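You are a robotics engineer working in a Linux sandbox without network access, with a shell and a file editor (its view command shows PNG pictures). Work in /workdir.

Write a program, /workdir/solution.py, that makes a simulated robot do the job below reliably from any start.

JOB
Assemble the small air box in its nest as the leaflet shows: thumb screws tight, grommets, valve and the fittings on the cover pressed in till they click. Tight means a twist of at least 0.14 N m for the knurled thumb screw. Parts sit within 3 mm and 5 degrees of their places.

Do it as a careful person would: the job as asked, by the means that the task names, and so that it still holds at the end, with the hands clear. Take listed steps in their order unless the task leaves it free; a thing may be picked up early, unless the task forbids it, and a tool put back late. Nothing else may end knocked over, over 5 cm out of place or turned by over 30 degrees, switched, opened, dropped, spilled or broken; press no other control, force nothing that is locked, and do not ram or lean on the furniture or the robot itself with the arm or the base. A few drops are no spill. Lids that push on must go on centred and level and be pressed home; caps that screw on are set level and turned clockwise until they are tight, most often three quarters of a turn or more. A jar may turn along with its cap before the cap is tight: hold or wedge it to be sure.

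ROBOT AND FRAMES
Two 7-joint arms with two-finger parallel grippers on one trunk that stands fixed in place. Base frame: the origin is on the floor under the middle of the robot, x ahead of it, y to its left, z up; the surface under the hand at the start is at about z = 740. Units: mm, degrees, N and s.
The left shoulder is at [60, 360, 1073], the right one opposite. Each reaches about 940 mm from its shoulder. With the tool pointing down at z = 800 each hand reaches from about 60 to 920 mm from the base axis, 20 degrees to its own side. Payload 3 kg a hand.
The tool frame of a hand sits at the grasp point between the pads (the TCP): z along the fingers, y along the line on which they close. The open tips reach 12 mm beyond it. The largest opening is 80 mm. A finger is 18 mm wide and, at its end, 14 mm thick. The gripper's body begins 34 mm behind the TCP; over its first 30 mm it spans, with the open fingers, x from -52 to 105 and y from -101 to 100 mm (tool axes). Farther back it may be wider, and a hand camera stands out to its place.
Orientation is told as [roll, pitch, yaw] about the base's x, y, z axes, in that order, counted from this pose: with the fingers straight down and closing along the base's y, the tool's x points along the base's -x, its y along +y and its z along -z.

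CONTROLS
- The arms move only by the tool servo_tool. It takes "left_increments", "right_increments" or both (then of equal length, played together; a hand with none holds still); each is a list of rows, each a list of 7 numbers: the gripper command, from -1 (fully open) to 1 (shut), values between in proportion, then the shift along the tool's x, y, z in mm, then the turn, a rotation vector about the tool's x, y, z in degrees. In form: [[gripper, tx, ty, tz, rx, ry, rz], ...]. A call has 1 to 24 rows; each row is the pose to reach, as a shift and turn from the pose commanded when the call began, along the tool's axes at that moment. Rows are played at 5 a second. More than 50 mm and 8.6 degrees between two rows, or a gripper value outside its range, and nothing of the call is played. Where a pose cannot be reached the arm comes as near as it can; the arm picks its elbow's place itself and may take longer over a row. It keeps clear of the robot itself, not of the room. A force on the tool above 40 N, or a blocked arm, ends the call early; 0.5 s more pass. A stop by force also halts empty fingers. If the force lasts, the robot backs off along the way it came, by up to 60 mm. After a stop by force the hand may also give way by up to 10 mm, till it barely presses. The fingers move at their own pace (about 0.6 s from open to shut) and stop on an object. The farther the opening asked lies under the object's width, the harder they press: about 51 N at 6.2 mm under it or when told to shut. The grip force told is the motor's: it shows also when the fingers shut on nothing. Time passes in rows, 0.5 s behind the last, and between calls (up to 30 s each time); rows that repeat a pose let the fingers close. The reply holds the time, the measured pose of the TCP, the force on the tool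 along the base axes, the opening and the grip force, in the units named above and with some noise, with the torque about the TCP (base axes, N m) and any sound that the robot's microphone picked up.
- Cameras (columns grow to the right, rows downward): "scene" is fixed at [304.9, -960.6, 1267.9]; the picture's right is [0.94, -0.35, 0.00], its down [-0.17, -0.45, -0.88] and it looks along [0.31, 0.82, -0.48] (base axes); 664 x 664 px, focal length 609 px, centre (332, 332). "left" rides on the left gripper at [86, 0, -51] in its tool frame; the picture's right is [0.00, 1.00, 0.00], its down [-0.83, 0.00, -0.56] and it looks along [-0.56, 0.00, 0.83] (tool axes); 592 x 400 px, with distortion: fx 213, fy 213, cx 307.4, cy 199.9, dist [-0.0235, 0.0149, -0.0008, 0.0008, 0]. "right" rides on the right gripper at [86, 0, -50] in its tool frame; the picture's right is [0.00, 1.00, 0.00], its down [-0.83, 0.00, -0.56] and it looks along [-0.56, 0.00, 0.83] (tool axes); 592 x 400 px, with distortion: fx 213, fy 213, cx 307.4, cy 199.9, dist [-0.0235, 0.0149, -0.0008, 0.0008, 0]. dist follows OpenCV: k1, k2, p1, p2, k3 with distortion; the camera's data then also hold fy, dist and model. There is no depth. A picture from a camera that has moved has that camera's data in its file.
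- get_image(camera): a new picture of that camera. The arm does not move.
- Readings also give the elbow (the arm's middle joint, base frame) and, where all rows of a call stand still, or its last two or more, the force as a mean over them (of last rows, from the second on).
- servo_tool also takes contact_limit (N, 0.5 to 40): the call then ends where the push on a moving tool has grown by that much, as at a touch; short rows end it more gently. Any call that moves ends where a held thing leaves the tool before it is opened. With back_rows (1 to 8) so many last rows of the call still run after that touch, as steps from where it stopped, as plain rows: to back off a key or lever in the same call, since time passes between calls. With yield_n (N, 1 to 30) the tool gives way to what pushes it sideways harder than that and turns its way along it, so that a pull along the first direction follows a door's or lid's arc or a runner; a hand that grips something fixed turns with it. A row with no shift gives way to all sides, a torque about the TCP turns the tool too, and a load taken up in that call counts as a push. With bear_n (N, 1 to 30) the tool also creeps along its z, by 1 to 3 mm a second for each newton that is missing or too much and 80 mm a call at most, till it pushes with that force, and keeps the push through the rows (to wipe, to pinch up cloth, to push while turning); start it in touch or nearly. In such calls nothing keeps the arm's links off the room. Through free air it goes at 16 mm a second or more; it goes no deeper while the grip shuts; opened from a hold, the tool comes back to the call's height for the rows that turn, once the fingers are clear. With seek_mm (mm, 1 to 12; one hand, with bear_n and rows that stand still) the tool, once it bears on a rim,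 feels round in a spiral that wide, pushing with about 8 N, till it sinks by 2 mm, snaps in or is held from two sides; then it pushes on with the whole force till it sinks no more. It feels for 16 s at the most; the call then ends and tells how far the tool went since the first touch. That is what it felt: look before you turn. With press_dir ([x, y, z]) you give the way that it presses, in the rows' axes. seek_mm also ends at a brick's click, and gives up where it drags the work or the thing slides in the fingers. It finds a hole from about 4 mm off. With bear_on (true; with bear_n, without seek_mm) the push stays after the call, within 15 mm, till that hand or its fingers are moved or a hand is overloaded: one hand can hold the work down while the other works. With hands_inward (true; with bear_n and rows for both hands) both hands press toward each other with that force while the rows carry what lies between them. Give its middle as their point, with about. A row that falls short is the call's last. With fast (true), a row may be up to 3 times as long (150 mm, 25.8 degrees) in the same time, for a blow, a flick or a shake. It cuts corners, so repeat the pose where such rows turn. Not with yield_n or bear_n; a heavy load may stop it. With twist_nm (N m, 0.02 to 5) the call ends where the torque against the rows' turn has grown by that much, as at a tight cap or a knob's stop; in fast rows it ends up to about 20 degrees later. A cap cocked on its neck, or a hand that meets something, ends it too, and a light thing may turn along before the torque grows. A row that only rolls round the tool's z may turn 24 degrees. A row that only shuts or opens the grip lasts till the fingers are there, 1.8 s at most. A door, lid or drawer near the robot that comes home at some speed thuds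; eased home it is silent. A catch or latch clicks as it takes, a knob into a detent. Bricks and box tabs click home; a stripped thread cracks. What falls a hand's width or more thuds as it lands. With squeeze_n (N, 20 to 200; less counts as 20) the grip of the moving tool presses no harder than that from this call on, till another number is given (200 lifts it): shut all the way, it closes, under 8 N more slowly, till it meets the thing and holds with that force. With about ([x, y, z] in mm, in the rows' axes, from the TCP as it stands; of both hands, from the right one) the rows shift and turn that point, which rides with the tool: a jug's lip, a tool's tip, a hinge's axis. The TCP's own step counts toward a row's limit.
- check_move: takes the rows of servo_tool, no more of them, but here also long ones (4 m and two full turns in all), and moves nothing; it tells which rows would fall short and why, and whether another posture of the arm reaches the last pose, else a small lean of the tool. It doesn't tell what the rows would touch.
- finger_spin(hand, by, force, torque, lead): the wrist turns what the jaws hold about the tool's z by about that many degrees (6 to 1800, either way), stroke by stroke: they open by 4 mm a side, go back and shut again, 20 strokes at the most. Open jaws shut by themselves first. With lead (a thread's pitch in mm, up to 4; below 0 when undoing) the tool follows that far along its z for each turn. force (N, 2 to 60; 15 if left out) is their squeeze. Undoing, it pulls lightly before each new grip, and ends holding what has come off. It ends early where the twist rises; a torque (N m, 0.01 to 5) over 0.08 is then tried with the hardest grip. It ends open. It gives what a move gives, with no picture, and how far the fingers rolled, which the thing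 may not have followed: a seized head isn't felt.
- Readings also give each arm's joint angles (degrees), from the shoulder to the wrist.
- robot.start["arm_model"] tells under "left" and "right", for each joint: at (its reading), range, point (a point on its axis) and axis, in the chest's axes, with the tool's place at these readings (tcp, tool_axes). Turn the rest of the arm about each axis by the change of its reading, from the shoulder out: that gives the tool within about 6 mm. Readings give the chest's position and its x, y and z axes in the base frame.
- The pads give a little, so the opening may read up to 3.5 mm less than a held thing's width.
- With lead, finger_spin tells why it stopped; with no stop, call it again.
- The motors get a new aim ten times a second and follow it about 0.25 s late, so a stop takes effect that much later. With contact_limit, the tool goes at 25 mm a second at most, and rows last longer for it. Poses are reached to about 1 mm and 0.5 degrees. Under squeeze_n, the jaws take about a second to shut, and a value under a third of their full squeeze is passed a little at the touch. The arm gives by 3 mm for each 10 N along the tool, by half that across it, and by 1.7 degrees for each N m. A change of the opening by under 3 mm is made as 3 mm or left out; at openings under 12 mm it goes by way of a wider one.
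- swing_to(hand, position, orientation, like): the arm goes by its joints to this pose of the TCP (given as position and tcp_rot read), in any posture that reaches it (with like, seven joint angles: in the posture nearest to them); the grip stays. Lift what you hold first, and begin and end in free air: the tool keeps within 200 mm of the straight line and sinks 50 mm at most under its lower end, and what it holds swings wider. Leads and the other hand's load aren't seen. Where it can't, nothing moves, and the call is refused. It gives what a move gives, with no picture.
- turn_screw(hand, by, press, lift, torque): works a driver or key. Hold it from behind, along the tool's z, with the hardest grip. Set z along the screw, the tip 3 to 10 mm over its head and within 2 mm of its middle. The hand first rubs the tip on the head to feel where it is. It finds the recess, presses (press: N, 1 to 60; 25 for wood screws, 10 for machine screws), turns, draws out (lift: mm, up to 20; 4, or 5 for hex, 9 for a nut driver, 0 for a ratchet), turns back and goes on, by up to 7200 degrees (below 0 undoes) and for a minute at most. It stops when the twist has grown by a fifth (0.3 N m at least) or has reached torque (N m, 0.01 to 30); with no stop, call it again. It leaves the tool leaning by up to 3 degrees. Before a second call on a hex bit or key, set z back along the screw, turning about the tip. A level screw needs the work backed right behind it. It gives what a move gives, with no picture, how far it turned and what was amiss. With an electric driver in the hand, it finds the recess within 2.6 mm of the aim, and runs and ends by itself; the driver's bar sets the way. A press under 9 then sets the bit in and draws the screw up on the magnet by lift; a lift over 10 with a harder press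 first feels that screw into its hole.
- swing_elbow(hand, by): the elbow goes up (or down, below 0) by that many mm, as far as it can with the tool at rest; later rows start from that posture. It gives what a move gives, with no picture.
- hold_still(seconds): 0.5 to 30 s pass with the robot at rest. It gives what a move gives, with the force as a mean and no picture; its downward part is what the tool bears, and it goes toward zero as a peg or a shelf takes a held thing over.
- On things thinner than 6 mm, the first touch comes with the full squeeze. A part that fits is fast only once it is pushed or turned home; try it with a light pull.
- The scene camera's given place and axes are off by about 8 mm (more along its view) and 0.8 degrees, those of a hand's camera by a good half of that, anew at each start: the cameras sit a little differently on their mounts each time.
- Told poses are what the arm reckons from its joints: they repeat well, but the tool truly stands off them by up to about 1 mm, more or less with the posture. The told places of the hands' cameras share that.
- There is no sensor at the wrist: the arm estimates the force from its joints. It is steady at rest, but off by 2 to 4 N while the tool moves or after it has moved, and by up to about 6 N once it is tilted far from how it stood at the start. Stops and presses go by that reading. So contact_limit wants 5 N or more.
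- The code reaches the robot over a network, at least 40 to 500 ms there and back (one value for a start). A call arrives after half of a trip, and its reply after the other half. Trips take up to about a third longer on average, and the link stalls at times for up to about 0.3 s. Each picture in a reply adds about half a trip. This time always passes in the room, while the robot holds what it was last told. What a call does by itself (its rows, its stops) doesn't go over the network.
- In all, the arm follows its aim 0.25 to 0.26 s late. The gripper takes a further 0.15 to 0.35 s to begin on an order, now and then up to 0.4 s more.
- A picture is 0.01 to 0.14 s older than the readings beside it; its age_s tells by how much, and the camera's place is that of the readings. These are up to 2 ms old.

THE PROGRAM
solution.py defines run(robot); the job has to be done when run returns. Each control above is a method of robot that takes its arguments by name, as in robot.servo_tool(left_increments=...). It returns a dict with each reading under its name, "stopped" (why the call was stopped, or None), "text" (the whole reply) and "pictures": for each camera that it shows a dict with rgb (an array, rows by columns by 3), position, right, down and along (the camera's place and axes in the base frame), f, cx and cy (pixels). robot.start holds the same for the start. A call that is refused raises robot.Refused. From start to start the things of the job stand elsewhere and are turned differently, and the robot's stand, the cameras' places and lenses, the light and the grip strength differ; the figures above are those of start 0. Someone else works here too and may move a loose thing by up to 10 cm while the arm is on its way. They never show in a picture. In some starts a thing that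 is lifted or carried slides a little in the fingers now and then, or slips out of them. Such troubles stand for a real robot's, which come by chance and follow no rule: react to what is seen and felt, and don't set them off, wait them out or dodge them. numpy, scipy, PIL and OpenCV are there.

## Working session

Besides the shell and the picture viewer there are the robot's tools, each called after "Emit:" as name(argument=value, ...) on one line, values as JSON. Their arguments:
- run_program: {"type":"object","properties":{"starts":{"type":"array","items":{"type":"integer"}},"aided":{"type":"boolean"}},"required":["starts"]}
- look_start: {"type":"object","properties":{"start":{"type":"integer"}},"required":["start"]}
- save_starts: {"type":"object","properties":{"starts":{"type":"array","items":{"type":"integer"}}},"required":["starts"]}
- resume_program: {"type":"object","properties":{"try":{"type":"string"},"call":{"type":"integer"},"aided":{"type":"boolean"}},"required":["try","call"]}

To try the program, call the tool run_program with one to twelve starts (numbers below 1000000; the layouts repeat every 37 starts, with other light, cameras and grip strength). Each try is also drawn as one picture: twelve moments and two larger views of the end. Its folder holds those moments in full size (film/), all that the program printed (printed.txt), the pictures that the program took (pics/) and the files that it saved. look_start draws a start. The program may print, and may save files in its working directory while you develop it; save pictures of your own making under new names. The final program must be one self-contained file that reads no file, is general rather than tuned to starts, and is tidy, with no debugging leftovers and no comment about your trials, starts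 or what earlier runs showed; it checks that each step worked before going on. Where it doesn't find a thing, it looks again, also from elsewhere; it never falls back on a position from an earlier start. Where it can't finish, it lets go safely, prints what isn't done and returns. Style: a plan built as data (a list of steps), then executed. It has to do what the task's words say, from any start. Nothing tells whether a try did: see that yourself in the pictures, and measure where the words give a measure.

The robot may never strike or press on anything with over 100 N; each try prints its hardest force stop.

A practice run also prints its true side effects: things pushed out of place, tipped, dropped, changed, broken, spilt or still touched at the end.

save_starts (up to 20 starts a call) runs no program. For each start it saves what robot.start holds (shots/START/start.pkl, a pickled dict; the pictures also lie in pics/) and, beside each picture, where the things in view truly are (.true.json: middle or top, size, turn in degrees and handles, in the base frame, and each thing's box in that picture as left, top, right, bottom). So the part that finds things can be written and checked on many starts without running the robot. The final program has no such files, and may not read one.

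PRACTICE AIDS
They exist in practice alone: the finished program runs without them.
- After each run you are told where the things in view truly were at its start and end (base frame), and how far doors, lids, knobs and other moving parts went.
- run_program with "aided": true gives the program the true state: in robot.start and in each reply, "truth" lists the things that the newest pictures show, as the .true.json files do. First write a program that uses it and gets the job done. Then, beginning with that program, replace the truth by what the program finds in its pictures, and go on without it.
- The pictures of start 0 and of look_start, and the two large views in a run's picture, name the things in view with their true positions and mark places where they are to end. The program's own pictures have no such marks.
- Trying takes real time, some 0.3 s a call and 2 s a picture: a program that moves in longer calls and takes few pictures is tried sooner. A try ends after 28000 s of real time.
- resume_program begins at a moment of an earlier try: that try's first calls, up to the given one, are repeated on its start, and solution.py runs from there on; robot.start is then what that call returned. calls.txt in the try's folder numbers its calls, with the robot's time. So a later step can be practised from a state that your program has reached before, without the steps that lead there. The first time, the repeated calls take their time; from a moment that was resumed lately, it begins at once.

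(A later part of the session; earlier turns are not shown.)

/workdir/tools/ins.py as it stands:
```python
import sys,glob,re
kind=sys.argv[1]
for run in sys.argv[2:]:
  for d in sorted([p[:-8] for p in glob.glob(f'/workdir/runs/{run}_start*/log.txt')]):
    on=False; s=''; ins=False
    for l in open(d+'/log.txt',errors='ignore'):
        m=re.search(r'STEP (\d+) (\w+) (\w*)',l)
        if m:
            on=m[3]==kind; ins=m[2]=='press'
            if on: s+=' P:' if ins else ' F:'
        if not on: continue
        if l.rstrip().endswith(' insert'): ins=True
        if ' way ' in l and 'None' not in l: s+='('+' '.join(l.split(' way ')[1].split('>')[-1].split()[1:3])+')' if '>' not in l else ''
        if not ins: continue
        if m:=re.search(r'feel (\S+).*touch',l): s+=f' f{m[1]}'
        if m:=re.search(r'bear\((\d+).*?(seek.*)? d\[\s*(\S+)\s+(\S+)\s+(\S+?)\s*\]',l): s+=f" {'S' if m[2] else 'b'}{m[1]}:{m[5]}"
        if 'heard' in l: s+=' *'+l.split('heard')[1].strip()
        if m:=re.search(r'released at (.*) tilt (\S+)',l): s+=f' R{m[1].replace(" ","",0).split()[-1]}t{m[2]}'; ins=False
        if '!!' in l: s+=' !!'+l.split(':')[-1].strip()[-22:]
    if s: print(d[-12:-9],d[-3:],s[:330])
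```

```bash
cd /workdir && n=$(grep -an "STEP 39 " runs/083_start180/log.txt | head -1 | cut -d: -f1); sed -n "$n,$((n+50))p" runs/083_start180/log.txt | grep -av swing_el | cut -c1-170; for k in valve bung elbow sensor cap; do echo "== $k"; python3 tools/ins.py $k 074 083 | cut -c1-200; done
```

```text
[1465 2960s] STEP 39 fit_part bung try 1 cpu 437
[1480 2990s]   measured  bung[ 706.9 -302.6  762.8] t0 s0.57 local [253.1 146.1  22.8] moved 0.4 0 (was s0.59)
[1480 2990s]   way R w16/30 d0y90-d0y45 t0H (0.2/0.2)
[1488 3004s]     feel 0.1 z775.9 xy[ 0.  -0.1] 
[1491 3009s]     grip True w15.8/15.7 gf33.6
[1493 3010s]     load [-0.2  0.2 -0.3] [-0.2  1.2  0. ] s0.51 w15.8 gf34.0
[1493 3010s]   insert
[1495 3016s]     load [-0.1  0.4 -0.1] [ 0.   0.4 -0. ] s0.38 w15.8 gf32.9
[1495 3016s]     sighted cover [0.  0.3 0.6] -0.3 s0.49 n1
[1499 3023s]     feel 0.4 z861.8 xy[-1.  -0.4] 
[1503 3027s]      heard pop
[1503 3028s]     feel 4.7 z856.1 xy[0.2 1. ] touch
[1504 3028s]      heard pop
[1504 3030s]     bear(18, 4) d[ 0.1 -0.1 -1.1] z855.0 F[-4.1  0.  16.5]
[1506 3034s]   released at [-48.5  28.4  91.7] tilt 0.7 F[-4.1  0.  16.5] w15.8>30 d2y-0
[1507 3034s]       truth insert bu z771y-14 gr 766 sc 483,-121,819t0 483,19,819t0 637,-120,819t0 637,20,819t0 co 560,-51,832 ho 560,-51
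[1508 3034s]       truth  bu z771y-14 gr 766 sc 483,-121,819t0 483,19,819t0 637,-120,819t0 637,20,819t0 co 560,-51,832 ho 560,-51
[1508 3034s] STEP 13 mend  try 1 cpu 441
[1515 3050s]   inspected bush[526.5  67.9 771.4] t0 s0.76 [-117.7  -33.9   18.9]
[1524 3069s]   inspected bush[ 525.8 -165.8  771.2] t0 s0.58 [116.1 -34.8  18.7]
[1531 3080s]   inspected bush[ 593.9 -166.3  771.1] t0 s0.00 [116.7  33.3  18.6]
[1539 3096s]   measured  bush[ 594.1 -166.5  771.1] t9 s0.00 local [116.9  33.5  31.1] moved 1.2 9 (was s0.41)
[1539 3096s]   REFUTED bush[ 594.6 -167.7  771. ] t0 s0.41
[1539 3096s] !! mend: the bush has left its place
[1541 3098s]       truth  bu z771y-52 z771y-14 gr 766 766 sc 483,-121,819t0 483,19,819t0 637,-120,819t0 637,20,819t0 co 560,-51,832 ho 
[1541 3098s] STEP 6 press grommet try 1 cpu 443
[1541 3098s]   stance right d0y90
[1546 3107s]   inspected grommet[ 594.3 -168.8  769.4] t0 s0.18 [119.1  33.7  20.4]
[1556 3124s]   measured  grommet[ 594.6 -170.5  768.9] t15 s0.17 local [120.8  34.   28.9] moved 4.0 15 (was s0.41)
[1556 3124s]   REFUTED grommet[ 594.6 -167.7  766. ] t0 s0.41
[1556 3124s] !! press (grommet): the grommet has left its place
[1558 3127s]       truth  bu z771y-52 z771y-14 gr 766 766 sc 483,-121,819t0 483,19,819t0 637,-120,819t0 637,20,819t0 co 560,-51,832 ho 
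[1558 3127s] STEP 5 fit_part grommet try 2 cpu 445
[1558 3127s]   look over [ 445.  745. -318.  -18.]
[1575 3154s]   measured  elbow[ 654.  -271.2  748.4] t90 s0.41 local [221.6  93.3   8.4] moved 1.1 21 (was s0.41)
== valve
074 168  F:(w16/30 d7y-30-d8y135) f5.8 b18:-2.9 R15.3]t0.5 P: f8.8 *snap b30:-4.8
074 169  F:(w16/30 u7y60-u8y-45) f6.5 b18:-4.3 R13.8]t0.1 P: f6.1 *snap b30:-2.2
074 170  F:(w16/30 u7y-90-u7y-45) f6.0 b18:-4.4 R]t0.4 P: f7.1 *snap b30:-3.1
074 171  F:(w16/30 u7y-30-u7y-45) f5.2 b18:-1.8 R15.5]t0.4 P: f9.3 *snap b30:-4.5
074 172  F:(w16/30 u7y-45-u7y-45) f4.4 *snap b18:-5.6 R10.6]t0.4 P: f5.2 b30:-1.1
074 173  F:(w16/30 d7y-45-d7y135) f6.5 b18:-2.1 R16.3]t0.5 P: f10.3 *snap b30:-5.9
074 174  F:(w16/30 u7y-0-u7y-45) f6.5 b18:-3.3 R15.2]t0.7 P: f9.2 *snap, pop b30:-4.7
074 175  F:(w16/30 u7y-45-u7y-45) f6.8 b18:-3.4 R15.4]t0.4 P: f8.9 *snap b30:-4.6
074 176  F:(w16/30 u8y-180-u8y-45) f6.1 b18:-2.1 R]t0.4 P: f9.7 *snap, pop b30:-5.5
083 178  F:(w11/19 u0y92-d0y0)(w11/19 u0y92-d0y0)(w16/30 u7y60-u7y-45) f7.1 b18:-0.8 S18:-0.8 R]t0.6 P: f10.8 *snap b30:-4.9
083 179  F:(w11/25 u0y-95-d0y0)(w16/30 d0y-75-d0y-120)(w11/25 u0y-96-d0y0)(w16/30 d7y-135-d8y135) f6.2 b18:-2.8 R15.1]t0.3 P: f7.6 *snap b20:-1.3
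083 180  F:(w16/30 d8y-90-d7y135) f6.3 b18:-3.3 R14.8]t0.1 P: f9.1 *snap b30:-4.3
083 181  F:(w16/30 u8y180-u7y-45) f6.8 b18:-1.8 R16.9]t0.2 P: f10.1 *snap b30:-5.4
083 182  F:(w16/30 u8y90-u7y-45) f6.0 b18:-2.7 R15.4]t0.1 P: f9.4 *snap b30:-4.3
083 183  F:(w16/30 u7y-45-u8y-45) f6.8 *snap b18:-6.2 R12.3]t0.2 P: f4.9 b20:-0.9
083 184  F:(w16/30 u7y-75-u7y-45) F:(w16/30 u7y0-u7y-45) f7.2 b18:-2.9 R16.3]t0.3 P: f9.9 *snap b30:-5.3
083 185  F:(w16/30 u8y60-u8y-45) f6.8 b18:-4. R14.7]t0.3 P: f9.5 *snap b30:-4.7
083 186  F:(w16/30 u7y30-u8y-45) f6.5 b18:-2. R16.2]t0.3 P: f10.1 *snap b30:-5.
083 187  F:(w16/30 u7y-45-u8y-45) f6.3 b18:-4.3 R14.2]t0.1 P: f10.4 *snap b30:-5.5
== bung
074 169  F:(w16/30 d0y-0-d0y-30) f5.5 b18:-2.2 R91.6]t0.2 P: f9.5 *snap b30:-5.2
074 170  F:(w16/30 d0y-45-d0y30) f6.5 b18:-1.7 R92.9]t0.3 P: f9.7 *snap b30:-5.6
074 172  F:(w16/30 d0y90-d0y30) f5.3 b18:-2.8 R90.1]t0.4 P: f8.2 *snap b30:-4.4
074 173  F:(w16/30 d0y60-d0y150) f4.9 b18:-1.6 R91.6]t0.2 P: f9.6 *snap b30:-4.9
074 175  F:(w16/30 d11y2-u82y90) f4.6 b18:-1.1 R91.5]t0.5 P: f9.9 *snap b30:-5.6
074 176  F:(w16/30 d15y30-d15y15) f5.5 b18:-1.4 R92.5]t0.2 P: f10.8 b30:-2.3 b15:0.1 *snap b8:0.2
083 178  F:(w16/30 d0y75-d0y105) f5.2 b18:-1.7 R91.6]t0.3 P: f11.2 b30:-1.2 b15:0.2 b8:-0.1 b15:-0.1 *snap b8:-0.1
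083 179  F:(w16/30 d0y-75-d0y-150) f5.4 b18:-1.9 R91.8]t0.1 P: f10.9 b30:-0.6 b15:0.1 b8:-0.1 b15:-0.1 b8:0.1 b15:-0.2 b8:0. !!t as deep as it should F: P: f8.3 b30:-0.1 b15:0.1 *snap b8:-0.2
083 180  F:(w16/30 d0y90-d0y45) *pop f4.7 *pop b18:-1.1 R91.7]t0.7
083 181  F:(w16/30 d0y0-d0y-15) f5.8 b18:-0.8 R92.8]t0.5 P: f10.2 *snap b30:-4.9
083 183  F:(w16/26 d24y-53-d24y171)(w16/30 u0y180-d0y30) f6.3 b18:-3.1 R91.1]t0.2 P: f8.4 *snap b30:-4.3
083 184  F:(w16/30 u2y150-d0y30) f6.1 b18:-1.7 R92.6]t0.3 P: f9.7 *snap b30:-5.2
083 187  F:(w16/30 d0y75-d0y-30) f6.5 b18:-1.9 R92.6]t0.3 P: f10.2 *snap b30:-5.3
== elbow
074 169  F:(w34/42 d31r6y-88-u60y-0) f10.2 b18:-2. f10.2 f19.9 b18:-3.4 f11.5 f21.6 b18:-2.7 !!e elbow does not go in f1.9 R9.1]t89.9 F: R13.5]t0.3(w16/30 d0y-3-d0y-90) R89.3]t0.2 P: f5.6 *snap b30:-1
074 170  F:(w34/48 d30y-86-u60y-0) f4.4 b18:-0.7 R]t0.2 P: f5.9 *snap b30:-1.3
074 172  F: R12.7]t0.2(w16/30 d0y-2-d0y-90) f1.1 R89.7]t0.3 P: f6.1 *snap b30:-1.6
074 173  F:(w40/53 u27y-174-u27y6) f3.1 R15.1]t0.3(w16/30 d0y-2-d0y-90) f6.5 *snap b18:-6.7 R88.1]t0.4 P: f5.1 b30:-0.2
074 175  F:(w34/42 d31r7y-84-u60y0) !!fitted with this grasp R9.4]t90.0 F:(w34/42 d31r6y-176-u60y0) f8.0 b18:-4.7 R91.2]t0.6 P: f6.1 *snap b30:-1.3
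074 176  F: R13.9]t0.4(w16/30 d0y-2-d0y-90) f0.7 R89.4]t0.0 P: f6.0 *snap b30:-1.2
083 178  F:(w34/42 d31r7y-86-u60y0) f6.5 b18:-3.7 R90.8]t2.3 P: f6.2 *snap b30:-1.1
083 179  F:(w41/55 u43y142-u40y-47) R12.5]t0.0(w16/30 d0y-1-d0y-90) f7.8 b18:-0.1 S18:-7.9 R89.7]t0.7 P: f7.1 *snap b30:-1.1
083 181  F: R11.9]t0.3(w16/30 d0y-1-d0y-90) f5.3 b18:-5. R88.3]t0.3 P: f5.9 *snap b30:-1.1
083 183  F: R13.5]t0.5(w16/30 d0y-1-d0y-90) f5.6 *snap b18:-6.4 R87.6]t0.3 P: f4.7 b20:-0.1
083 184  F: F:(w34/48 d31r7y55-u60y180) f3.3 R91.4]t0.2 P: f6.2 *snap b20:0.
083 187  F: R13.5]t0.2(w16/30 d0y-2-d0y-90) f0.7 R89.4]t0.2 P: f6.1 *snap b30:-0.6
== sensor
074 169  F:(w40/54 u53y-37-d38y90) !! slipped from the hand F: F:(w40/54 u45y-144-d45y-90) R90.4]t0.2 P: f5.3 *snap b30:-1.5
074 170  F:(w40/54 u53y174-d38y90) f7.1 b18:-0.2 S18:-0.4 R]t1.1 P: !!t as deep as it should F:(w13/27 d1y-74-d1y-74)(w40/54 u45y-82-d45y-90) f8.0 b18:-0.9 S18:-5.7 R91.1]t1.2 P: f5.1 *snap b30:-1.3
074 172  F:(w18/32 u8y180-u8y180) R88.8]t0.1 P: f5.3 *snap b30:-1.4
074 173  F:(w40/54 u53y92-d38y90) f7.1 b18:-0.1 S18:-9.8 R86.8]t1.6 P: f5.5 *snap b30:-1.3
074 175  F:(w40/54 u53y-77-d38y90) R88.6]t0.3 P: f5.5 *snap b30:-1.4
074 176  F:(w18/32 d8y0-d8y-0) R90.3]t0.2 P: f5.3 *snap b30:-1.4
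083 178  F:(w18/32 u8y-180-u8y-180) R88.2]t0.3 P: f5.8 *snap b30:-1.3
083 179  F:(w40/54 u53y175-d38y90) f7.2 b18:-0.1 S18:-8.9 R87.3]t3.4 P: f5.2 *snap b30:-0.8
083 181  F:(w18/32 u8y180-u8y-180) R88.5]t0.1 P: f5.3 b30:-0.2 b15:0.2 *snap b8:0.
083 183  F:(w32/43 u38y-134-u38y137) F:(w14/27 d33y33-d33y123)(w40/54 u45y90-d45y-90) R89.5]t0.1 P: f5.2 *snap b30:-0.9
083 184  F:(w40/54 u52y-119-d38y90) F:(w40/54 u45y90-d45y-90) f8.2 b18:-0.1 S18:-9.9 R88.2]t1.4 P: f5.5 *snap b30:-1.2
083 187  F:(w40/54 u53y176-d38y90) R88.6]t0.2 P: f5.2 *snap b30:-0.8
== cap
074 169  F:(w41/55 d8y90-d8y75) R112.3]t0.1 P: f5.5 *snap b30:-1.6
074 170  F:(w41/55 d0y60-d0y165) R112.3]t0.4 P: f5.4 *snap b30:-1.6
074 172  F:(w41/55 d0y105-d0y150) R112.2]t0.3 P: f5.5 *snap b30:-1.6
074 173  F:(w41/55 d0y60-d0y-15) R111.9]t0.1 P: f5.2 *snap b30:-1.4
074 175  F:(w41/55 u0y135-d0y-165) R111.8]t0.2 P: f5.5 *snap b30:-1.7
074 176  F:(w41/55 d16y90-d0y105) R112.7]t0.4 P: f5.4 *snap b30:-1.5
083 178  F:(w41/55 u19y-80-d0y90) R111.3]t0.1 P: f5.2 *snap b30:-1.5
083 179  F:(w41/55 d0y30-d0y-30) R112.7]t0.1 P: f5.3 *snap b30:-1.6
083 183  F:(w41/55 d5y-43-d22y-15) R112.4]t0.2 P: f5.4 *snap b30:-1.6
083 184  F:(w41/55 u10y-38-d8y75) R112.4]t0.0 P: f5.4 *snap b30:-1.6
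083 187  F:(w41/55 d0y60-d0y-30) R112.5]t0.3 P: f5.4 *snap b30:-1.5
```

```bash
cd /workdir && grep -a "!!\|STEP\|heard\|truth\|inspected\|measured.* gr\|measured.* bu\|way \|REFUTED\|released\|grip " runs/083_start180/log.txt | awk '{c=substr($1,2)+0; if(c>=1558&&c<2060) print}' | cut -c1-165 | sed 's/ sc .*//' | head -70
```

```text
[1558 3127s]       truth  bu z771y-52 z771y-14 gr 766 766
[1558 3127s] STEP 5 fit_part grommet try 2 cpu 445
[1582 3197s]   measured PAIR grommet[ 568.1 -239.8  750.5] t100 s0.46 local [190.1   7.5  10.5] moved 5.4 176 (was s0.46)
[1594 3215s]   measured PAIR grommet[ 568.2 -239.7  750.5] t102 s0.45 local [190.    7.6  10.5] moved 5.2 177 (was s0.46)
[1594 3215s]   way R w22/36 u19y68-u7y-30 t90 (0.3/0.3) > R w22/36 d30y150-u60y-75 t0H (0.5/1.6)
[1603 3258s]     grip True w19.8/21.6 gf20.6
[1609 3270s]   released at [445.8 -48.2  12.1] tilt 97.7 F[-0.2 -0.7 -0.7] w19.8>36 u5y-30
[1616 3282s]   measured  grommet[ 528.9 -504.5  749.2] t87 s0.56 local [454.7 -32.    9.2] moved 5.5 176 (was s0.40)
[1616 3282s]   way R w22/36 u3y-30-d0y180 t90 (0.2/0.2) > R w22/36 d22y180-u67y-90 t0H (0.4/1.7)
[1626 3328s]     grip True w20.2/21.6 gf21.3
[1633 3345s]   released at [-150.4 -208.4    9.8] tilt 89.8 F[0.5 0.2 0.4] w19.8>36 u0y-180
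[1645 3361s]   measured  grommet[359.4 100.7 749. ] t78 s0.50 local [-150.6 -201.     9. ] moved 1.8 12 (was s0.44)
[1645 3361s]   way R w22/36 d18y-178-u60y-75 t0H (0.4/1.4)
[1652 3377s]     grip True w19.8/21.6 gf22.5
[1668 3405s]   released at [118.6  33.9  18.8] tilt 0.3 F[-2.4  1.1 -0.5] w19.8>36 u58y-90
[1669 3405s]       truth insert bu z771y-52 z771y-13 gr 766 766 775
[1670 3405s]       truth  bu z771y-52 z771y-13 gr 766 766 775
[1670 3405s] STEP 6 press grommet try 2 cpu 568
[1684 3435s]   measured  grommet[ 594.4 -167.8  773.8] t180 s0.38 local [118.2  33.8  33.8] moved 6.0 180 (was s0.53)
[1693 3449s]   measured  grommet[ 595.  -168.3  772. ] t5 s0.41 local [118.6  34.4  32. ] moved 4.2 5 (was s0.53)
[1693 3449s] !! press (grommet): the grommet does not sit as deep as it should
[1695 3452s]       truth  bu z771y-52 z771y-13 gr 766 766 775
[1695 3452s] STEP 5 fit_part grommet try 2 cpu 571
[1704 3467s]   measured  grommet[ 594.5 -168.1  775.2] t179 s0.48 local [118.5  33.9  35.2] moved 3.3 175 (was s0.41)
[1704 3467s]   way R w22/36 d16y90-d15y150 t180 (1.0/1.1)
[1715 3508s]      heard pop
[1715 3508s]     grip True w19.8/21.6 gf23.3
[1723 3526s]   released at [-150.  -199.7   18.3] tilt 179.9 F[-0.1  0.6 -0.2] w19.8>36 d15y165
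[1735 3545s]   measured  grommet[360.7 100.  749. ] t180 s0.54 local [-149.9 -199.6    9. ] moved 0.3 0 (was s0.41)
[1750 3576s]   measured  grommet[360.7  99.5 749. ] t180 s0.58 local [-149.4 -199.6    9. ] moved 0.5 0 (was s0.54)
[1750 3576s]   way R w13/27 d30y120-u44y90 t90 (1.9/4.5) > R w22/36 d30y90-u60y-75 t0H (0.5/1.6)
[1767 3634s]     grip True w10.8/13.0 gf3.9
[1774 3650s]   released at [441.  -40.1  13.2] tilt 105.9 F[-0.6 -1.9  0.3] w10.8>27 u46y91
[1783 3668s]   measured  grommet[ 522.1 -499.4  749.7] t88 s0.56 local [449.7 -38.8   9.7] moved 1.7 18 (was s0.41)
[1783 3668s]   way R w22/36 d28y92-u60y-75 t0H (0.5/1.5)
[1789 3682s]     grip True w15.8/21.6 gf6.2
[1804 3707s]   released at [118.6  33.8  18.7] tilt 0.3 F[-1.7  0.4 -1.2] w19.8>36 u59y-75
[1805 3707s]       truth insert bu z771y-53 z772y-20 gr 767 766 767
[1806 3707s]       truth  bu z771y-53 z772y-20 gr 767 766 767
[1806 3707s] STEP 6 press grommet try 3 cpu 621
[1810 3717s]      heard snap
[1811 3720s]      heard snap, pop
[1813 3724s]       truth  bu z771y-53 z772y-20 gr 767 766 766
[1813 3724s] STEP 11 fit_part bush try 1 cpu 621
[1845 3777s]   measured  bush[ 485.  -207.6  745.8] t80 s0.56 local [157.8 -75.7   5.8] moved 0.3 0 (was s0.54)
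[1845 3777s]   way R* w27/40 u4y43-u4y10 t80 (1.4/2.0)
[1856 3820s]     grip True w25.2/27.1 gf27.7
[1864 3836s]   released at [-161.9 -205.5    3.6] tilt 79.9 F[-0.5  0.   0.1] w25.2>41 u5y10
[1873 3853s]   measured  bush[360.6 101.2 745.7] t80 s0.56 local [-151.1 -199.8    5.7] moved 0.4 1 (was s0.37)
[1873 3853s]   way R w13/27 d28y121-u52y-75 t0H (0.6/1.9)
[1883 3871s]     grip True w12.6/13.4 gf26.7
[2054 4108s] !! fit part (bush): the bush does not go in
```

```bash
cd /workdir && grep -a "!!\|STEP\|heard\|truth\|inspected\|measured.* gr\|measured.* bu\|way \|REFUTED\|released\|grip " runs/083_start181/log.txt | awk '{c=substr($1,2)+0; if(c>=480&&c<1020) print}' | cut -c1-165 | sed 's/ sc .*//' | head -75
```

```text
[483 945s]   measured  bush[784.7 246.3 752.5] t0 s0.67 local [-196.7  174.    12.5] moved 0.6 0 (was s0.60)
[483 945s]   way L w13/27 d0y-60-u0y-90 t0H (0.2/0.2)
[494 965s]     grip True w12.9/13.4 gf24.0
[508 985s]   released at [-117.3  -34.8   19.3] tilt 0.4 F[-0.4 -0.4  1.3] w12.9>27 u0y-90
[509 985s]       truth insert bu z771y-126 z752y4 gr 766 766 766
[510 985s]       truth  bu z771y-126 z752y4 gr 766 766 766
[511 986s] STEP 8 press bush try 1 cpu 194
[517 996s]       truth  bu z771y-127 z752y4 gr 766 766 766
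[518 997s] STEP 9 fit_part bush try 1 cpu 194
[531 1023s]   measured  bush[ 671.3 -387.3  752.5] t0 s0.65 local [437.1  61.1  12.5] moved 0.3 0 (was s0.68)
[531 1023s]   way R w13/27 d0y45-d0y90 t0H (0.2/0.2)
[543 1044s]     grip True w12.9/13.4 gf27.3
[564 1073s]   released at [119.6 -33.1  19.4] tilt 0.2 F[-0.8  1.3  2.4] w12.9>27 u0y90
[565 1073s]       truth insert bu z771y-94 z771y-127 z752y4 gr 766 766 766
[566 1073s]       truth  bu z771y-94 z771y-127 z752y4 gr 766 766 766
[567 1074s] STEP 10 press bush try 1 cpu 197
[575 1086s]       truth  bu z771y-126 z771y-94 z752y4 gr 766 766 766
[576 1087s] STEP 11 fit_part bush try 1 cpu 197
[590 1110s]   measured  bush[716.2  14.8 752.5] t0 s0.54 local [ 34.9 105.7  12.5] moved 0.4 0 (was s0.66)
[590 1110s]   way L w13/27 d7y180-d7y-90 t0H (1.0/1.0)
[601 1128s]     grip True w12.9/13.4 gf23.6
[615 1149s]   released at [118.9  34.4  18.3] tilt 0.0 F[ 0.5 -0.4  0.2] w12.7>27 d9y-90
[616 1149s]       truth insert bu z771y-94 z771y-126 z771y94 gr 766 766 766
[617 1149s]       truth  bu z771y-94 z771y-126 z771y94 gr 766 766 766
[618 1150s] STEP 12 press bush try 1 cpu 200
[625 1166s]       truth  bu z771y-126 z771y-94 z771y94 gr 766 766 766
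[626 1167s] STEP 13 mend  try 1 cpu 201
[627 1167s]       truth  bu z771y-126 z771y-94 z771y94 gr 766 766 766
[628 1168s] STEP 14 fit_part baffle try 1 cpu 201
[639 1187s]   way R w12/26 d18r18y-42-d0y-0 t0H (5.7/5.7)
[650 1216s]     grip True w11.5/11.8 gf27.7
[657 1226s]      heard pop
[663 1238s]   released at [-18.5  -0.7  12.9] tilt 0.1 F[-1.1  0.5  3.7] w11.3>26 d2y-0
[664 1238s]       truth insert bu z771y54 z771y123 gr 
[675 1253s]       truth  bu z771y54 z771y123 gr 
[675 1253s] STEP 13 mend  try 1 cpu 212
[683 1269s]   inspected bush[575.9 167.  771.6] t0 s0.00 [-117.2  -34.7   19.1]
[691 1281s]   measured  bush[578.8 166.8 770.6] t15 s0.00 local [-117.   -31.7   30.6] moved 2.5 15 (was s0.50)
[691 1281s]   REFUTED bush[576.6 167.8 771. ] t0 s0.50
[691 1281s] !! mend: the bush has left its place
[693 1283s]       truth  bu  gr 
[693 1283s] STEP 2 press grommet try 1 cpu 213
[697 1288s]   inspected grommet[574.5 165.2 765.1] t0 s0.20 [-115.4  -36.    16.1]
[703 1298s]   measured  grommet[580.  167.6 766.6] t19 s0.13 local [-117.9  -30.6   26.6] moved 3.4 19 (was s0.48)
[703 1298s]   REFUTED grommet[576.6 167.8 766. ] t0 s0.48
[703 1298s] !! press (grommet): the grommet has left its place
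[705 1300s]       truth  bu  gr 
[705 1300s] STEP 1 fit_part grommet try 3 cpu 215
[730 1369s]   measured  grommet[558.7 257.6 750.8] t90 s0.56 local [-207.8  -51.9   10.8] moved 0.1 0 (was s0.56)
[730 1369s]   way L w22/36 u8y-35-u7y-90 t90 (0.2/0.2) > L w22/36 u45y-90-d45y-105 t0H (0.8/1.9)
[740 1406s]     grip True w16.3/21.6 gf5.4
[747 1418s]   released at [-378.7   79.7   10.5] tilt 89.7 F[-1.7 -0.8  3.8] w16.3>36 u4y-90
[758 1435s]   measured  grommet[690.2 418.  750.7] t90 s0.51 local [-368.3   79.5   10.7] moved 1.5 1 (was s0.46)
[758 1435s]   way L w22/36 u45y-89-d45y-105 t0H (0.8/1.9)
[771 1457s]     grip True w16.3/21.6 gf5.7
[786 1479s]   released at [-117.4  -33.9   19.8] tilt 0.1 F[-4.   2.8  2.8] w19.8>36 d39y-90
[787 1479s]       truth insert bu z771y53 z771y123 gr 767
[787 1479s] STEP 2 press grommet try 2 cpu 290
[792 1487s]      heard snap
[794 1491s]       truth  bu z771y123 gr 766
[794 1491s] STEP 7 fit_part bush try 1 cpu 290
[803 1508s]   measured  bush[570.3 230.  745.8] t80 s0.59 local [-180.2  -40.3    5.8] moved 0.6 1 (was s0.61)
[803 1508s]   way L w13/27 d10y-134-d10y-90 t80 (1.8/1.8) > L w13/27 u35y-90-d45y-105 t0H (0.6/1.7)
[814 1539s]     grip True w12.4/13.4 gf22.7
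[823 1554s]   released at [-382.1   80.2    3.6] tilt 80.3 F[-0.4 -0.4  1.3] w12.4>27 d12y-90
[832 1567s]   measured  bush[690.3 419.5 745.6] t80 s0.58 local [-369.8   79.6    5.6] moved 0.6 1 (was s0.52)
[832 1567s]   way L w13/27 u35y-91-d45y-105 t0H (0.8/1.9)
[843 1585s]     grip True w12.9/13.4 gf24.4
[1013 1789s] !! fit part (bush): the bush does not go in
```

```bash
cd /workdir && for r in 083_start186 084_start600175; do echo == $r; grep -a "!!\|STEP\|squash\|grip \|stopped\|way \|measured.* gr" runs/$r/log.txt | head -75 | cut -c1-140; done
```

```text
== 083_start186
[0 0s] STEP 0 survey  try 1 cpu 1
[98 181s] STEP 1 fit_part grommet try 1 cpu 42
[106 198s]   measured  grommet[702.  -25.9 759.5] t0 s0.71 local [-24.2 142.4  19.5] moved 0.4 0 (was s0.77)
[106 198s]   way L w22/36 d0y15-u0y-90 t0H (0.3/0.3)
[114 214s]       squash 15.5 w16.4 gf5.4
[115 215s]       squash 15.5 w16.4 gf5.2
[115 215s]     grip True w16.4/21.6 gf5.2
[133 243s] STEP 2 press grommet try 1 cpu 47
[141 256s] STEP 3 fit_part grommet try 1 cpu 48
[151 277s]   measured  grommet[612.4 114.7 749. ] t0 s0.57 local [-164.8   52.7    9. ] moved 0.7 0 (was s0.67)
[151 277s]   way R w22/36 u0y-135-d0y90 t0H (0.3/0.4)
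[160 298s]       squash 15.5 w15.6 gf6.1
[161 299s]       squash 15.5 w15.6 gf5.8
[161 299s]     grip True w15.6/21.6 gf5.8
[177 325s] STEP 4 press grommet try 1 cpu 51
[184 336s] STEP 5 fit_part grommet try 1 cpu 51
[191 350s]   measured  grommet[690.9 139.6 749. ] t0 s0.60 local [-189.7  131.2    9. ] moved 0.8 0 (was s0.64)
[191 350s]   way R w22/36 u15y-150-u15y-75 t0H (0.3/0.4)
[201 372s]       squash 15.5 w15.9 gf7.0
[202 373s]       squash 15.5 w15.9 gf7.0
[202 373s]     grip True w15.9/21.6 gf7.0
[222 407s] STEP 6 press grommet try 1 cpu 55
[231 425s] STEP 7 fit_part bush try 1 cpu 55
[243 450s]   way R w13/27 d0y-0-d0y90 t0H (0.2/0.2)
[253 466s]      stopped: stopped in row 1 (right hand): the held thing left the tool; the commanded pose is now the measured one
[254 469s]     grip True w12.7/13.4 gf37.1
[269 491s] STEP 8 press bush try 1 cpu 59
[277 509s] STEP 9 fit_part bush try 1 cpu 59
[290 538s]   way R w13/27 u0y-90-d0y90 t0H (0.2/0.2)
[300 554s]     grip True w12.7/13.4 gf38.0
[319 584s] STEP 10 press bush try 1 cpu 62
[328 598s] STEP 11 fit_part bush try 1 cpu 62
[341 623s]   way L w13/27 d15y-60-d15y-90 t0H (1.7/1.9)
[353 645s]     grip True w12.2/13.4 gf23.8
[368 669s] STEP 12 press bush try 1 cpu 65
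[376 687s] STEP 13 mend  try 1 cpu 65
[378 688s] STEP 14 fit_part baffle try 1 cpu 65
[386 702s]   way R w12/26 d0y90-u0y-0 t0H (0.2/0.2)
[394 720s]     grip True w11.2/11.8 gf24.8
[427 771s] STEP 15 fit_part valve try 1 cpu 73
[439 797s]   way L w16/30 u52y-78-d29y180 t0 (2.2/3.2) > L w16/30 u8y60-u8y-45 t0H (0.6/2.9)
[449 830s]       squash 11.8 w14.6 gf14.1
[450 831s]       squash 11.8 w14.6 gf13.9
[450 831s]     grip True w14.6/15.5 gf13.9
[466 861s]   way L w16/30 u7y30-u8y-45 t0H (0.6/2.9)
[474 878s]       squash 11.8 w14.6 gf14.1
[475 879s]       squash 11.8 w14.6 gf14.1
[475 879s]     grip True w14.6/15.5 gf14.1
[498 911s] STEP 16 press valve try 1 cpu 91
[511 928s] STEP 17 inspect bush try 1 cpu 91
[517 938s] STEP 18 inspect bush try 1 cpu 92
[528 960s] STEP 19 inspect bush try 1 cpu 92
[534 968s] STEP 20 fit_part grid try 1 cpu 93
[545 994s]   measured  grid[639.2 303.9 743.3] t2 s0.12 local [-354.    79.5    3.3] moved 3.2 2 (was s0.54)
[574 1042s]   measured  grid[711.7 328.5 744.1] t0 s0.52 local [-378.7  152.     4.1] moved 0.7 0 (was s0.52)
[574 1042s]   way L w11/25 u0y-72-u0y-90 t0H (0.3/0.3)
[586 1065s]     grip True w11.2/10.7 gf38.6
[615 1115s] STEP 21 fit_part filter try 1 cpu 100
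[621 1127s]   way L w10/24 d15y-117-d15y-90 t0H (0.9/0.9)
[632 1149s]     grip True w11.4/10.5 gf38.5
[653 1186s] STEP 22 fit_part cover try 1 cpu 103
[662 1205s]   way R w44/58 u30y-103-u30y-0 t0H (0.6/0.9)
[674 1227s]     grip True w45.8/44.0 gf37.3
[699 1267s] STEP 23 locate_base screw try 1 cpu 107
[708 1280s] STEP 24 fit_part screw try 1 cpu 107
[718 1304s]   way L w21/35 d8y30-d8y-75 t0H (0.1/0.1)
[727 1318s]      stopped: stopped in row 1 (left hand): the held thing left the tool; the commanded pose is now the measured one
[728 1321s]     grip True w20.8/21.3 gf35.7
[749 1349s] STEP 25 start_screw screw try 1 cpu 111
[770 1401s] STEP 26 locate_base screw try 1 cpu 111
[780 1415s] STEP 27 fit_part screw try 1 cpu 112
[789 1432s]   way R w21/35 d7y180-d8y105 t0H (0.2/0.2)
[799 1448s]     grip True w20.5/21.3 gf35.1
[822 1478s] STEP 13 mend  try 1 cpu 115
[852 1544s] STEP 28 start_screw screw try 1 cpu 117
== 084_start600175
[0 0s] STEP 0 survey  try 1
[100 129s] STEP 1 fit_part grommet try 1
[107 171s]   measured  grommet[751.9 121.7 759.3] t0 s0.70 local [-72.1 142.1  19.3] moved 0.4 0 (was s0.73)
[107 171s]   way L w22/36 d0y45-d0y-90 t0H (0.3/0.3)
[117 189s]      stopped: stopped in row 1 (left hand): the held thing left the tool; the commanded pose is now the measured one
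[117 191s]       squash 15.5 w14.6 gf2.3
[118 192s]       squash 15.5 w16.3 gf2.8
[120 194s]      stopped: stopped in row 1 (left hand): the held thing left the tool; the commanded pose is now the measured one
[120 195s]       squash 16.7 w16.8 gf5.1
[121 195s]       squash 16.7 w16.8 gf5.5
[123 198s]       squash 17.9 w18.6 gf3.0
[124 198s]       squash 17.9 w18.6 gf2.8
[125 200s]     grip False w26.6/21.6 gf0.1
[126 200s] !! fit part (grommet): the jaws did not close on the grommet as planned
[127 202s] STEP 1 fit_part grommet try 2
[137 216s]   measured  grommet[752.  121.3 759.5] t0 s0.62 local [-71.8 142.2  19.5] moved 0.4 0 (was s0.70)
[137 216s]   way L w22/36 u0y-150-d0y-90 t0H (0.3/0.3)
[145 229s]       squash 15.5 w15.8 gf5.5
[146 230s]       squash 15.5 w15.8 gf5.6
[146 230s]     grip True w15.8/21.6 gf5.6
[162 250s] STEP 2 press grommet try 1
[168 258s] STEP 3 fit_part grommet try 1
[178 277s]   measured  grommet[806.6 303.4 747.8] t2 s0.70 local [-253.8  196.8    7.8] moved 1.3 2 (was s0.60)
[178 277s]   way L w22/36 d2y-15-d0y-90 t0H (0.1/0.1)
[187 292s]       squash 15.5 w16.0 gf9.5
[188 292s]      stopped: stopped in row 1 (left hand): the held thing left the tool; the commanded pose is now the measured one
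[188 292s]       squash 15.5 w16.2 gf3.5
[190 293s]      stopped: stopped in row 1 (left hand): the held thing left the tool; the commanded pose is now the measured one
[190 294s]       squash 16.7 w16.2 gf4.2
[191 295s]       squash 16.7 w16.2 gf3.9
[193 297s]       squash 17.9 w17.5 gf2.1
[194 298s]       squash 17.9 w17.5 gf2.0
[195 299s]     grip False w26.5/21.6 gf0.1
[196 300s] !! fit part (grommet): the jaws did not close on the grommet as planned
[198 301s] STEP 3 fit_part grommet try 2
[206 313s]   measured  grommet[806.7 303.5 749. ] t0 s0.61 local [-253.9  196.9    9. ] moved 1.2 2 (was s0.70)
[206 313s]   way L w22/36 d0y-45-d0y-90 t0H (0.1/0.1)
[214 326s]      stopped: stopped in row 1 (left hand): the held thing left the tool; the commanded pose is now the measured one
[214 327s]       squash 15.5 w12.8 gf3.4
[215 329s]       squash 15.5 w16.2 gf3.5
[217 330s]      stopped: stopped in row 1 (left hand): the held thing left the tool; the commanded pose is now the measured one
[217 331s]       squash 16.7 w16.6 gf3.6
[218 332s]       squash 16.7 w16.6 gf4.0
[220 334s]       squash 17.9 w18.2 gf2.3
[221 335s]       squash 17.9 w18.2 gf2.5
[222 336s]     grip False w26.4/21.6 gf0.0
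[223 337s] !! fit part (grommet): the jaws did not close on the grommet as planned
[225 338s] STEP 3 fit_part grommet try 3
[236 357s]   measured  grommet[807.2 303.  749. ] t0 s0.62 local [-253.4  197.4    9. ] moved 0.7 0 (was s0.61)
[236 357s]   way L w22/36 u0y180-d0y-90 t0H (0.2/0.2)
[244 370s]       squash 15.5 w17.0 gf4.1
[245 370s]      stopped: stopped in row 1 (left hand): the held thing left the tool; the commanded pose is now the measured one
[245 370s]       squash 15.5 w16.3 gf4.4
[247 372s]       squash 16.7 w16.6 gf3.8
[248 373s]       squash 16.7 w16.6 gf3.8
[250 375s]       squash 15.5 w15.7 gf5.2
[251 376s]       squash 15.5 w15.8 gf4.9
[251 376s]     grip True w15.8/21.6 gf4.9
[283 414s] STEP 4 press grommet try 1
[290 428s] STEP 5 fit_part grommet try 1
[303 451s]   measured  grommet[735.1 301.3 749. ] t0 s0.57 local [-251.7  125.3    9. ] moved 0.6 0 (was s0.57)
[303 451s]   way L w22/36 d0y-30-d0y-90 t0H (0.2/0.2)
[311 465s]      stopped: stopped in row 1 (left hand): the held thing left the tool; the commanded pose is now the measured one
[311 466s]       squash 15.5 w11.8 gf20.4
[312 467s]       squash 15.5 w16.6 gf5.0
[314 469s]       squash 16.7 w17.2 gf3.3
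[315 470s]       squash 16.7 w17.2 gf3.2
[317 472s]       squash 15.5 w16.3 gf3.9
[318 473s]       squash 15.5 w16.3 gf3.5
[319 474s]     grip False w26.3/21.6 gf0.0
[320 475s] !! fit part (grommet): the jaws did not close on the grommet as planned
[322 476s] STEP 5 fit_part grommet try 2
[332 495s]   measured  grommet[735.3 301.9 748. ] t1 s0.60 local [-252.3  125.5    8. ] moved 1.1 1 (was s0.57)
[332 495s]   way L w22/36 u1y-135-d0y-90 t0H (0.3/0.3)
[340 506s]      stopped: stopped in row 1 (left hand): the held thing left the tool; the commanded pose is now the measured one
```

```bash
cd /workdir; ls -t exp | head -30; cat exp/m1.py; ls -d runs/06*
```

```text
m1.py
mode.txt
debug.py
x.py
rel3.py
rel2.py
rel.py
j9.py
k1.py
k0.py
j8.py
j7.py
j6.py
j5.py
j4.py
j3.py
j2.py
head2.py
j1.py
e50.py
head.py
pop.py
survey.py
e2.py
e1.py
base.py

T0=time.time(); LIMIT=29*60
def experiment(robot):
    ST['start']={k:v for k,v in robot.start.items() if k not in('pictures','truth')}
    job=Job(Counting(robot),Counter(s.seat.kind for s in PLAN if s.action is Job.fit_part)); ST['job']=job; ST['aided']=True
    job.done|={s for s in PLAN if s.seat is VALVE or s.action is Job.inspect}
    while (to_do:=[s for s in PLAN if s not in job.done]) and PLAN.index(to_do[0])<25:
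        step=to_do[0]
        if time.time()-T0>LIMIT-240 or job.tries[step]>3: return out('no time',step)
        log(f'STEP {PLAN.index(step)} {step.action.__name__} {step.seat.kind if step.seat else ""} try {job.tries[step]+1}'); attempt(job,step)
        if PLAN.index(step)>1: seis('')
    seat=SCREWS[0]; H=job.the('housing').pose; A,top=job.reach_screw(seat); B=job.other(A); rng=np.random.default_rng(START)
    yaws={}
    def S(rep=None):
        rep=rep or A.reply
        t=rep['truth']; t=t['things'] if isinstance(t,dict) else t; d=['?']*3
        for x in t:
            if 'bush' in x['name']:
                for k,e in enumerate(EARS):
                    if np.linalg.norm(np.array(x['centre'])-place(H,(*e,31)))<6:
                        d[k]='%.0f'%abs((x['yaw']-yaws.get(k,x['yaw'])+180)%360-180); yaws[k]=x['yaw']
        S.n=3-d.count('?'); S.screw=[x['centre'] for x in t if 'screw' in x['name'] and x['centre'][2]>800]; S.gr=[round(x['centre'][2]) for x in t if 'grommet' in x['name']]
        return '['+' '.join(d)+']'+snd().replace(' ','')
    # helper
    foot=place(job.the('cover').pose,(-16,17,22.7)); away=unit((top[:3,3]-foot)*(1,1,0)); hold=None
    tools=fingertips(foot,(-40,40)); tools=tools[(tools[:,:3,2]@away>0.55)&(tools[:,2,0]>0)]
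    room=B.chain.leeway(tools); out('helper',B.side,room,dT(top))
    def own(T): return KDTree(place(T,np.vstack([BODY,finger_points(36)[::9]])))
    tops=np.array([top@flat(0,0,0,a) for a in range(0,360,15)]); ok=A.chain.leeway(tops)>22
    best=max(((own(T).query(place(h,np.vstack([BODY,finger_points(0)[::9]])))[0].min()-abs(angle(T[:3,0],top[:3,0]))/30,i,j) for i,T in enumerate(tops) if ok[i] for j,h in enumerate(tools) if room[j]>5),default=None)
    out('best',best)
    if best and best[0]>10:
        try:
            A.jaws(32); job.go(A,raised(tops[best[1]],15),32); top=tops[best[1]]; hold=tools[best[2]]
            out0=shifted(hold,-150*away+60*Z); job.go(B,out0,0); mid=shifted(hold,-40*away+35*Z); B.follow(between(out0,mid,25)+between(mid,raised(hold,6),12))
        except Setback as e: out('helper failed',e); hold=None
    S(robot.get_image(camera='scene')); out('begin',S.n,S.screw,S.gr,f'{time.time()-T0:.0f}s')
    order=[]
    for n in range(200):
        if time.time()-T0>LIMIT or not S.n or not S.screw or os.path.exists('../stop'): break
        order=order or list(rng.permutation(['base','shallow','fast','low','held']+['hold']*(hold is not None)))
        v=order.pop(); depth=5 if v=='shallow' else 12; h={'shallow':8.2,'low':3,'held':6}.get(v,7.2)
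        try:
            A.jaws(32); A.move(raised(top,-depth),speed=60); text=''
            if v=='hold':
                B.feel(raised(hold,-5)); B.bear(22,5,bear_on=True); text+=f' touch{S(B.reply)} F{B.force}'
            Job.grip(A,'screw',21.3); base=A.pose@flat(0,0,0,0); text+=f' grip{S()}'
            turned=base@flat(0,0,0,-12)
            A.play([base@flat(0,0,0,-6),turned]+[raised(turned,z) for z in (2,4,6.5,8.5,8.5)]); text+=f' lift{S()}'
            e=rng.uniform(0,1.2); ti=rng.uniform(0,2); d1,d2=rng.uniform(0,360,2)
            T=shifted(twisted(raised(base,h),turn(turn(Z,d1)@X,ti),base[:3,3]-(0,0,31+depth)),e*turn(Z,d2)@X)
            A.move(T); A.settle(T); text+=f' move{S()} z{S.screw and S.screw[0][2]}'
            if v=='held': A.play([raised(T,-z) for z in np.arange(0.8,h+0.7,0.8)]); text+=f' down{S()}'
            A.jaws(70,squeeze_n=200) if v=='fast' else A.jaws(35)
            A.play([A.pose]); r=S()
            if v=='hold': B.move(raised(hold,6),speed=30); text+=f' off{S(B.reply)}'
            out(n,v,f'e{e:.1f} t{ti:.1f} REL{r}',text,S.screw,S.gr)
        except (Setback,robot.Refused) as e: out(n,v,'!!',e)
    out('end',f'{time.time()-T0:.0f}s')
def run(robot): experiment(robot)
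runs/060_start165
runs/061_start165
runs/062_start165
runs/063_start165
runs/064_start165
runs/065_start165
runs/066_start165
runs/067_start165
runs/068_start165
runs/069_start165
```

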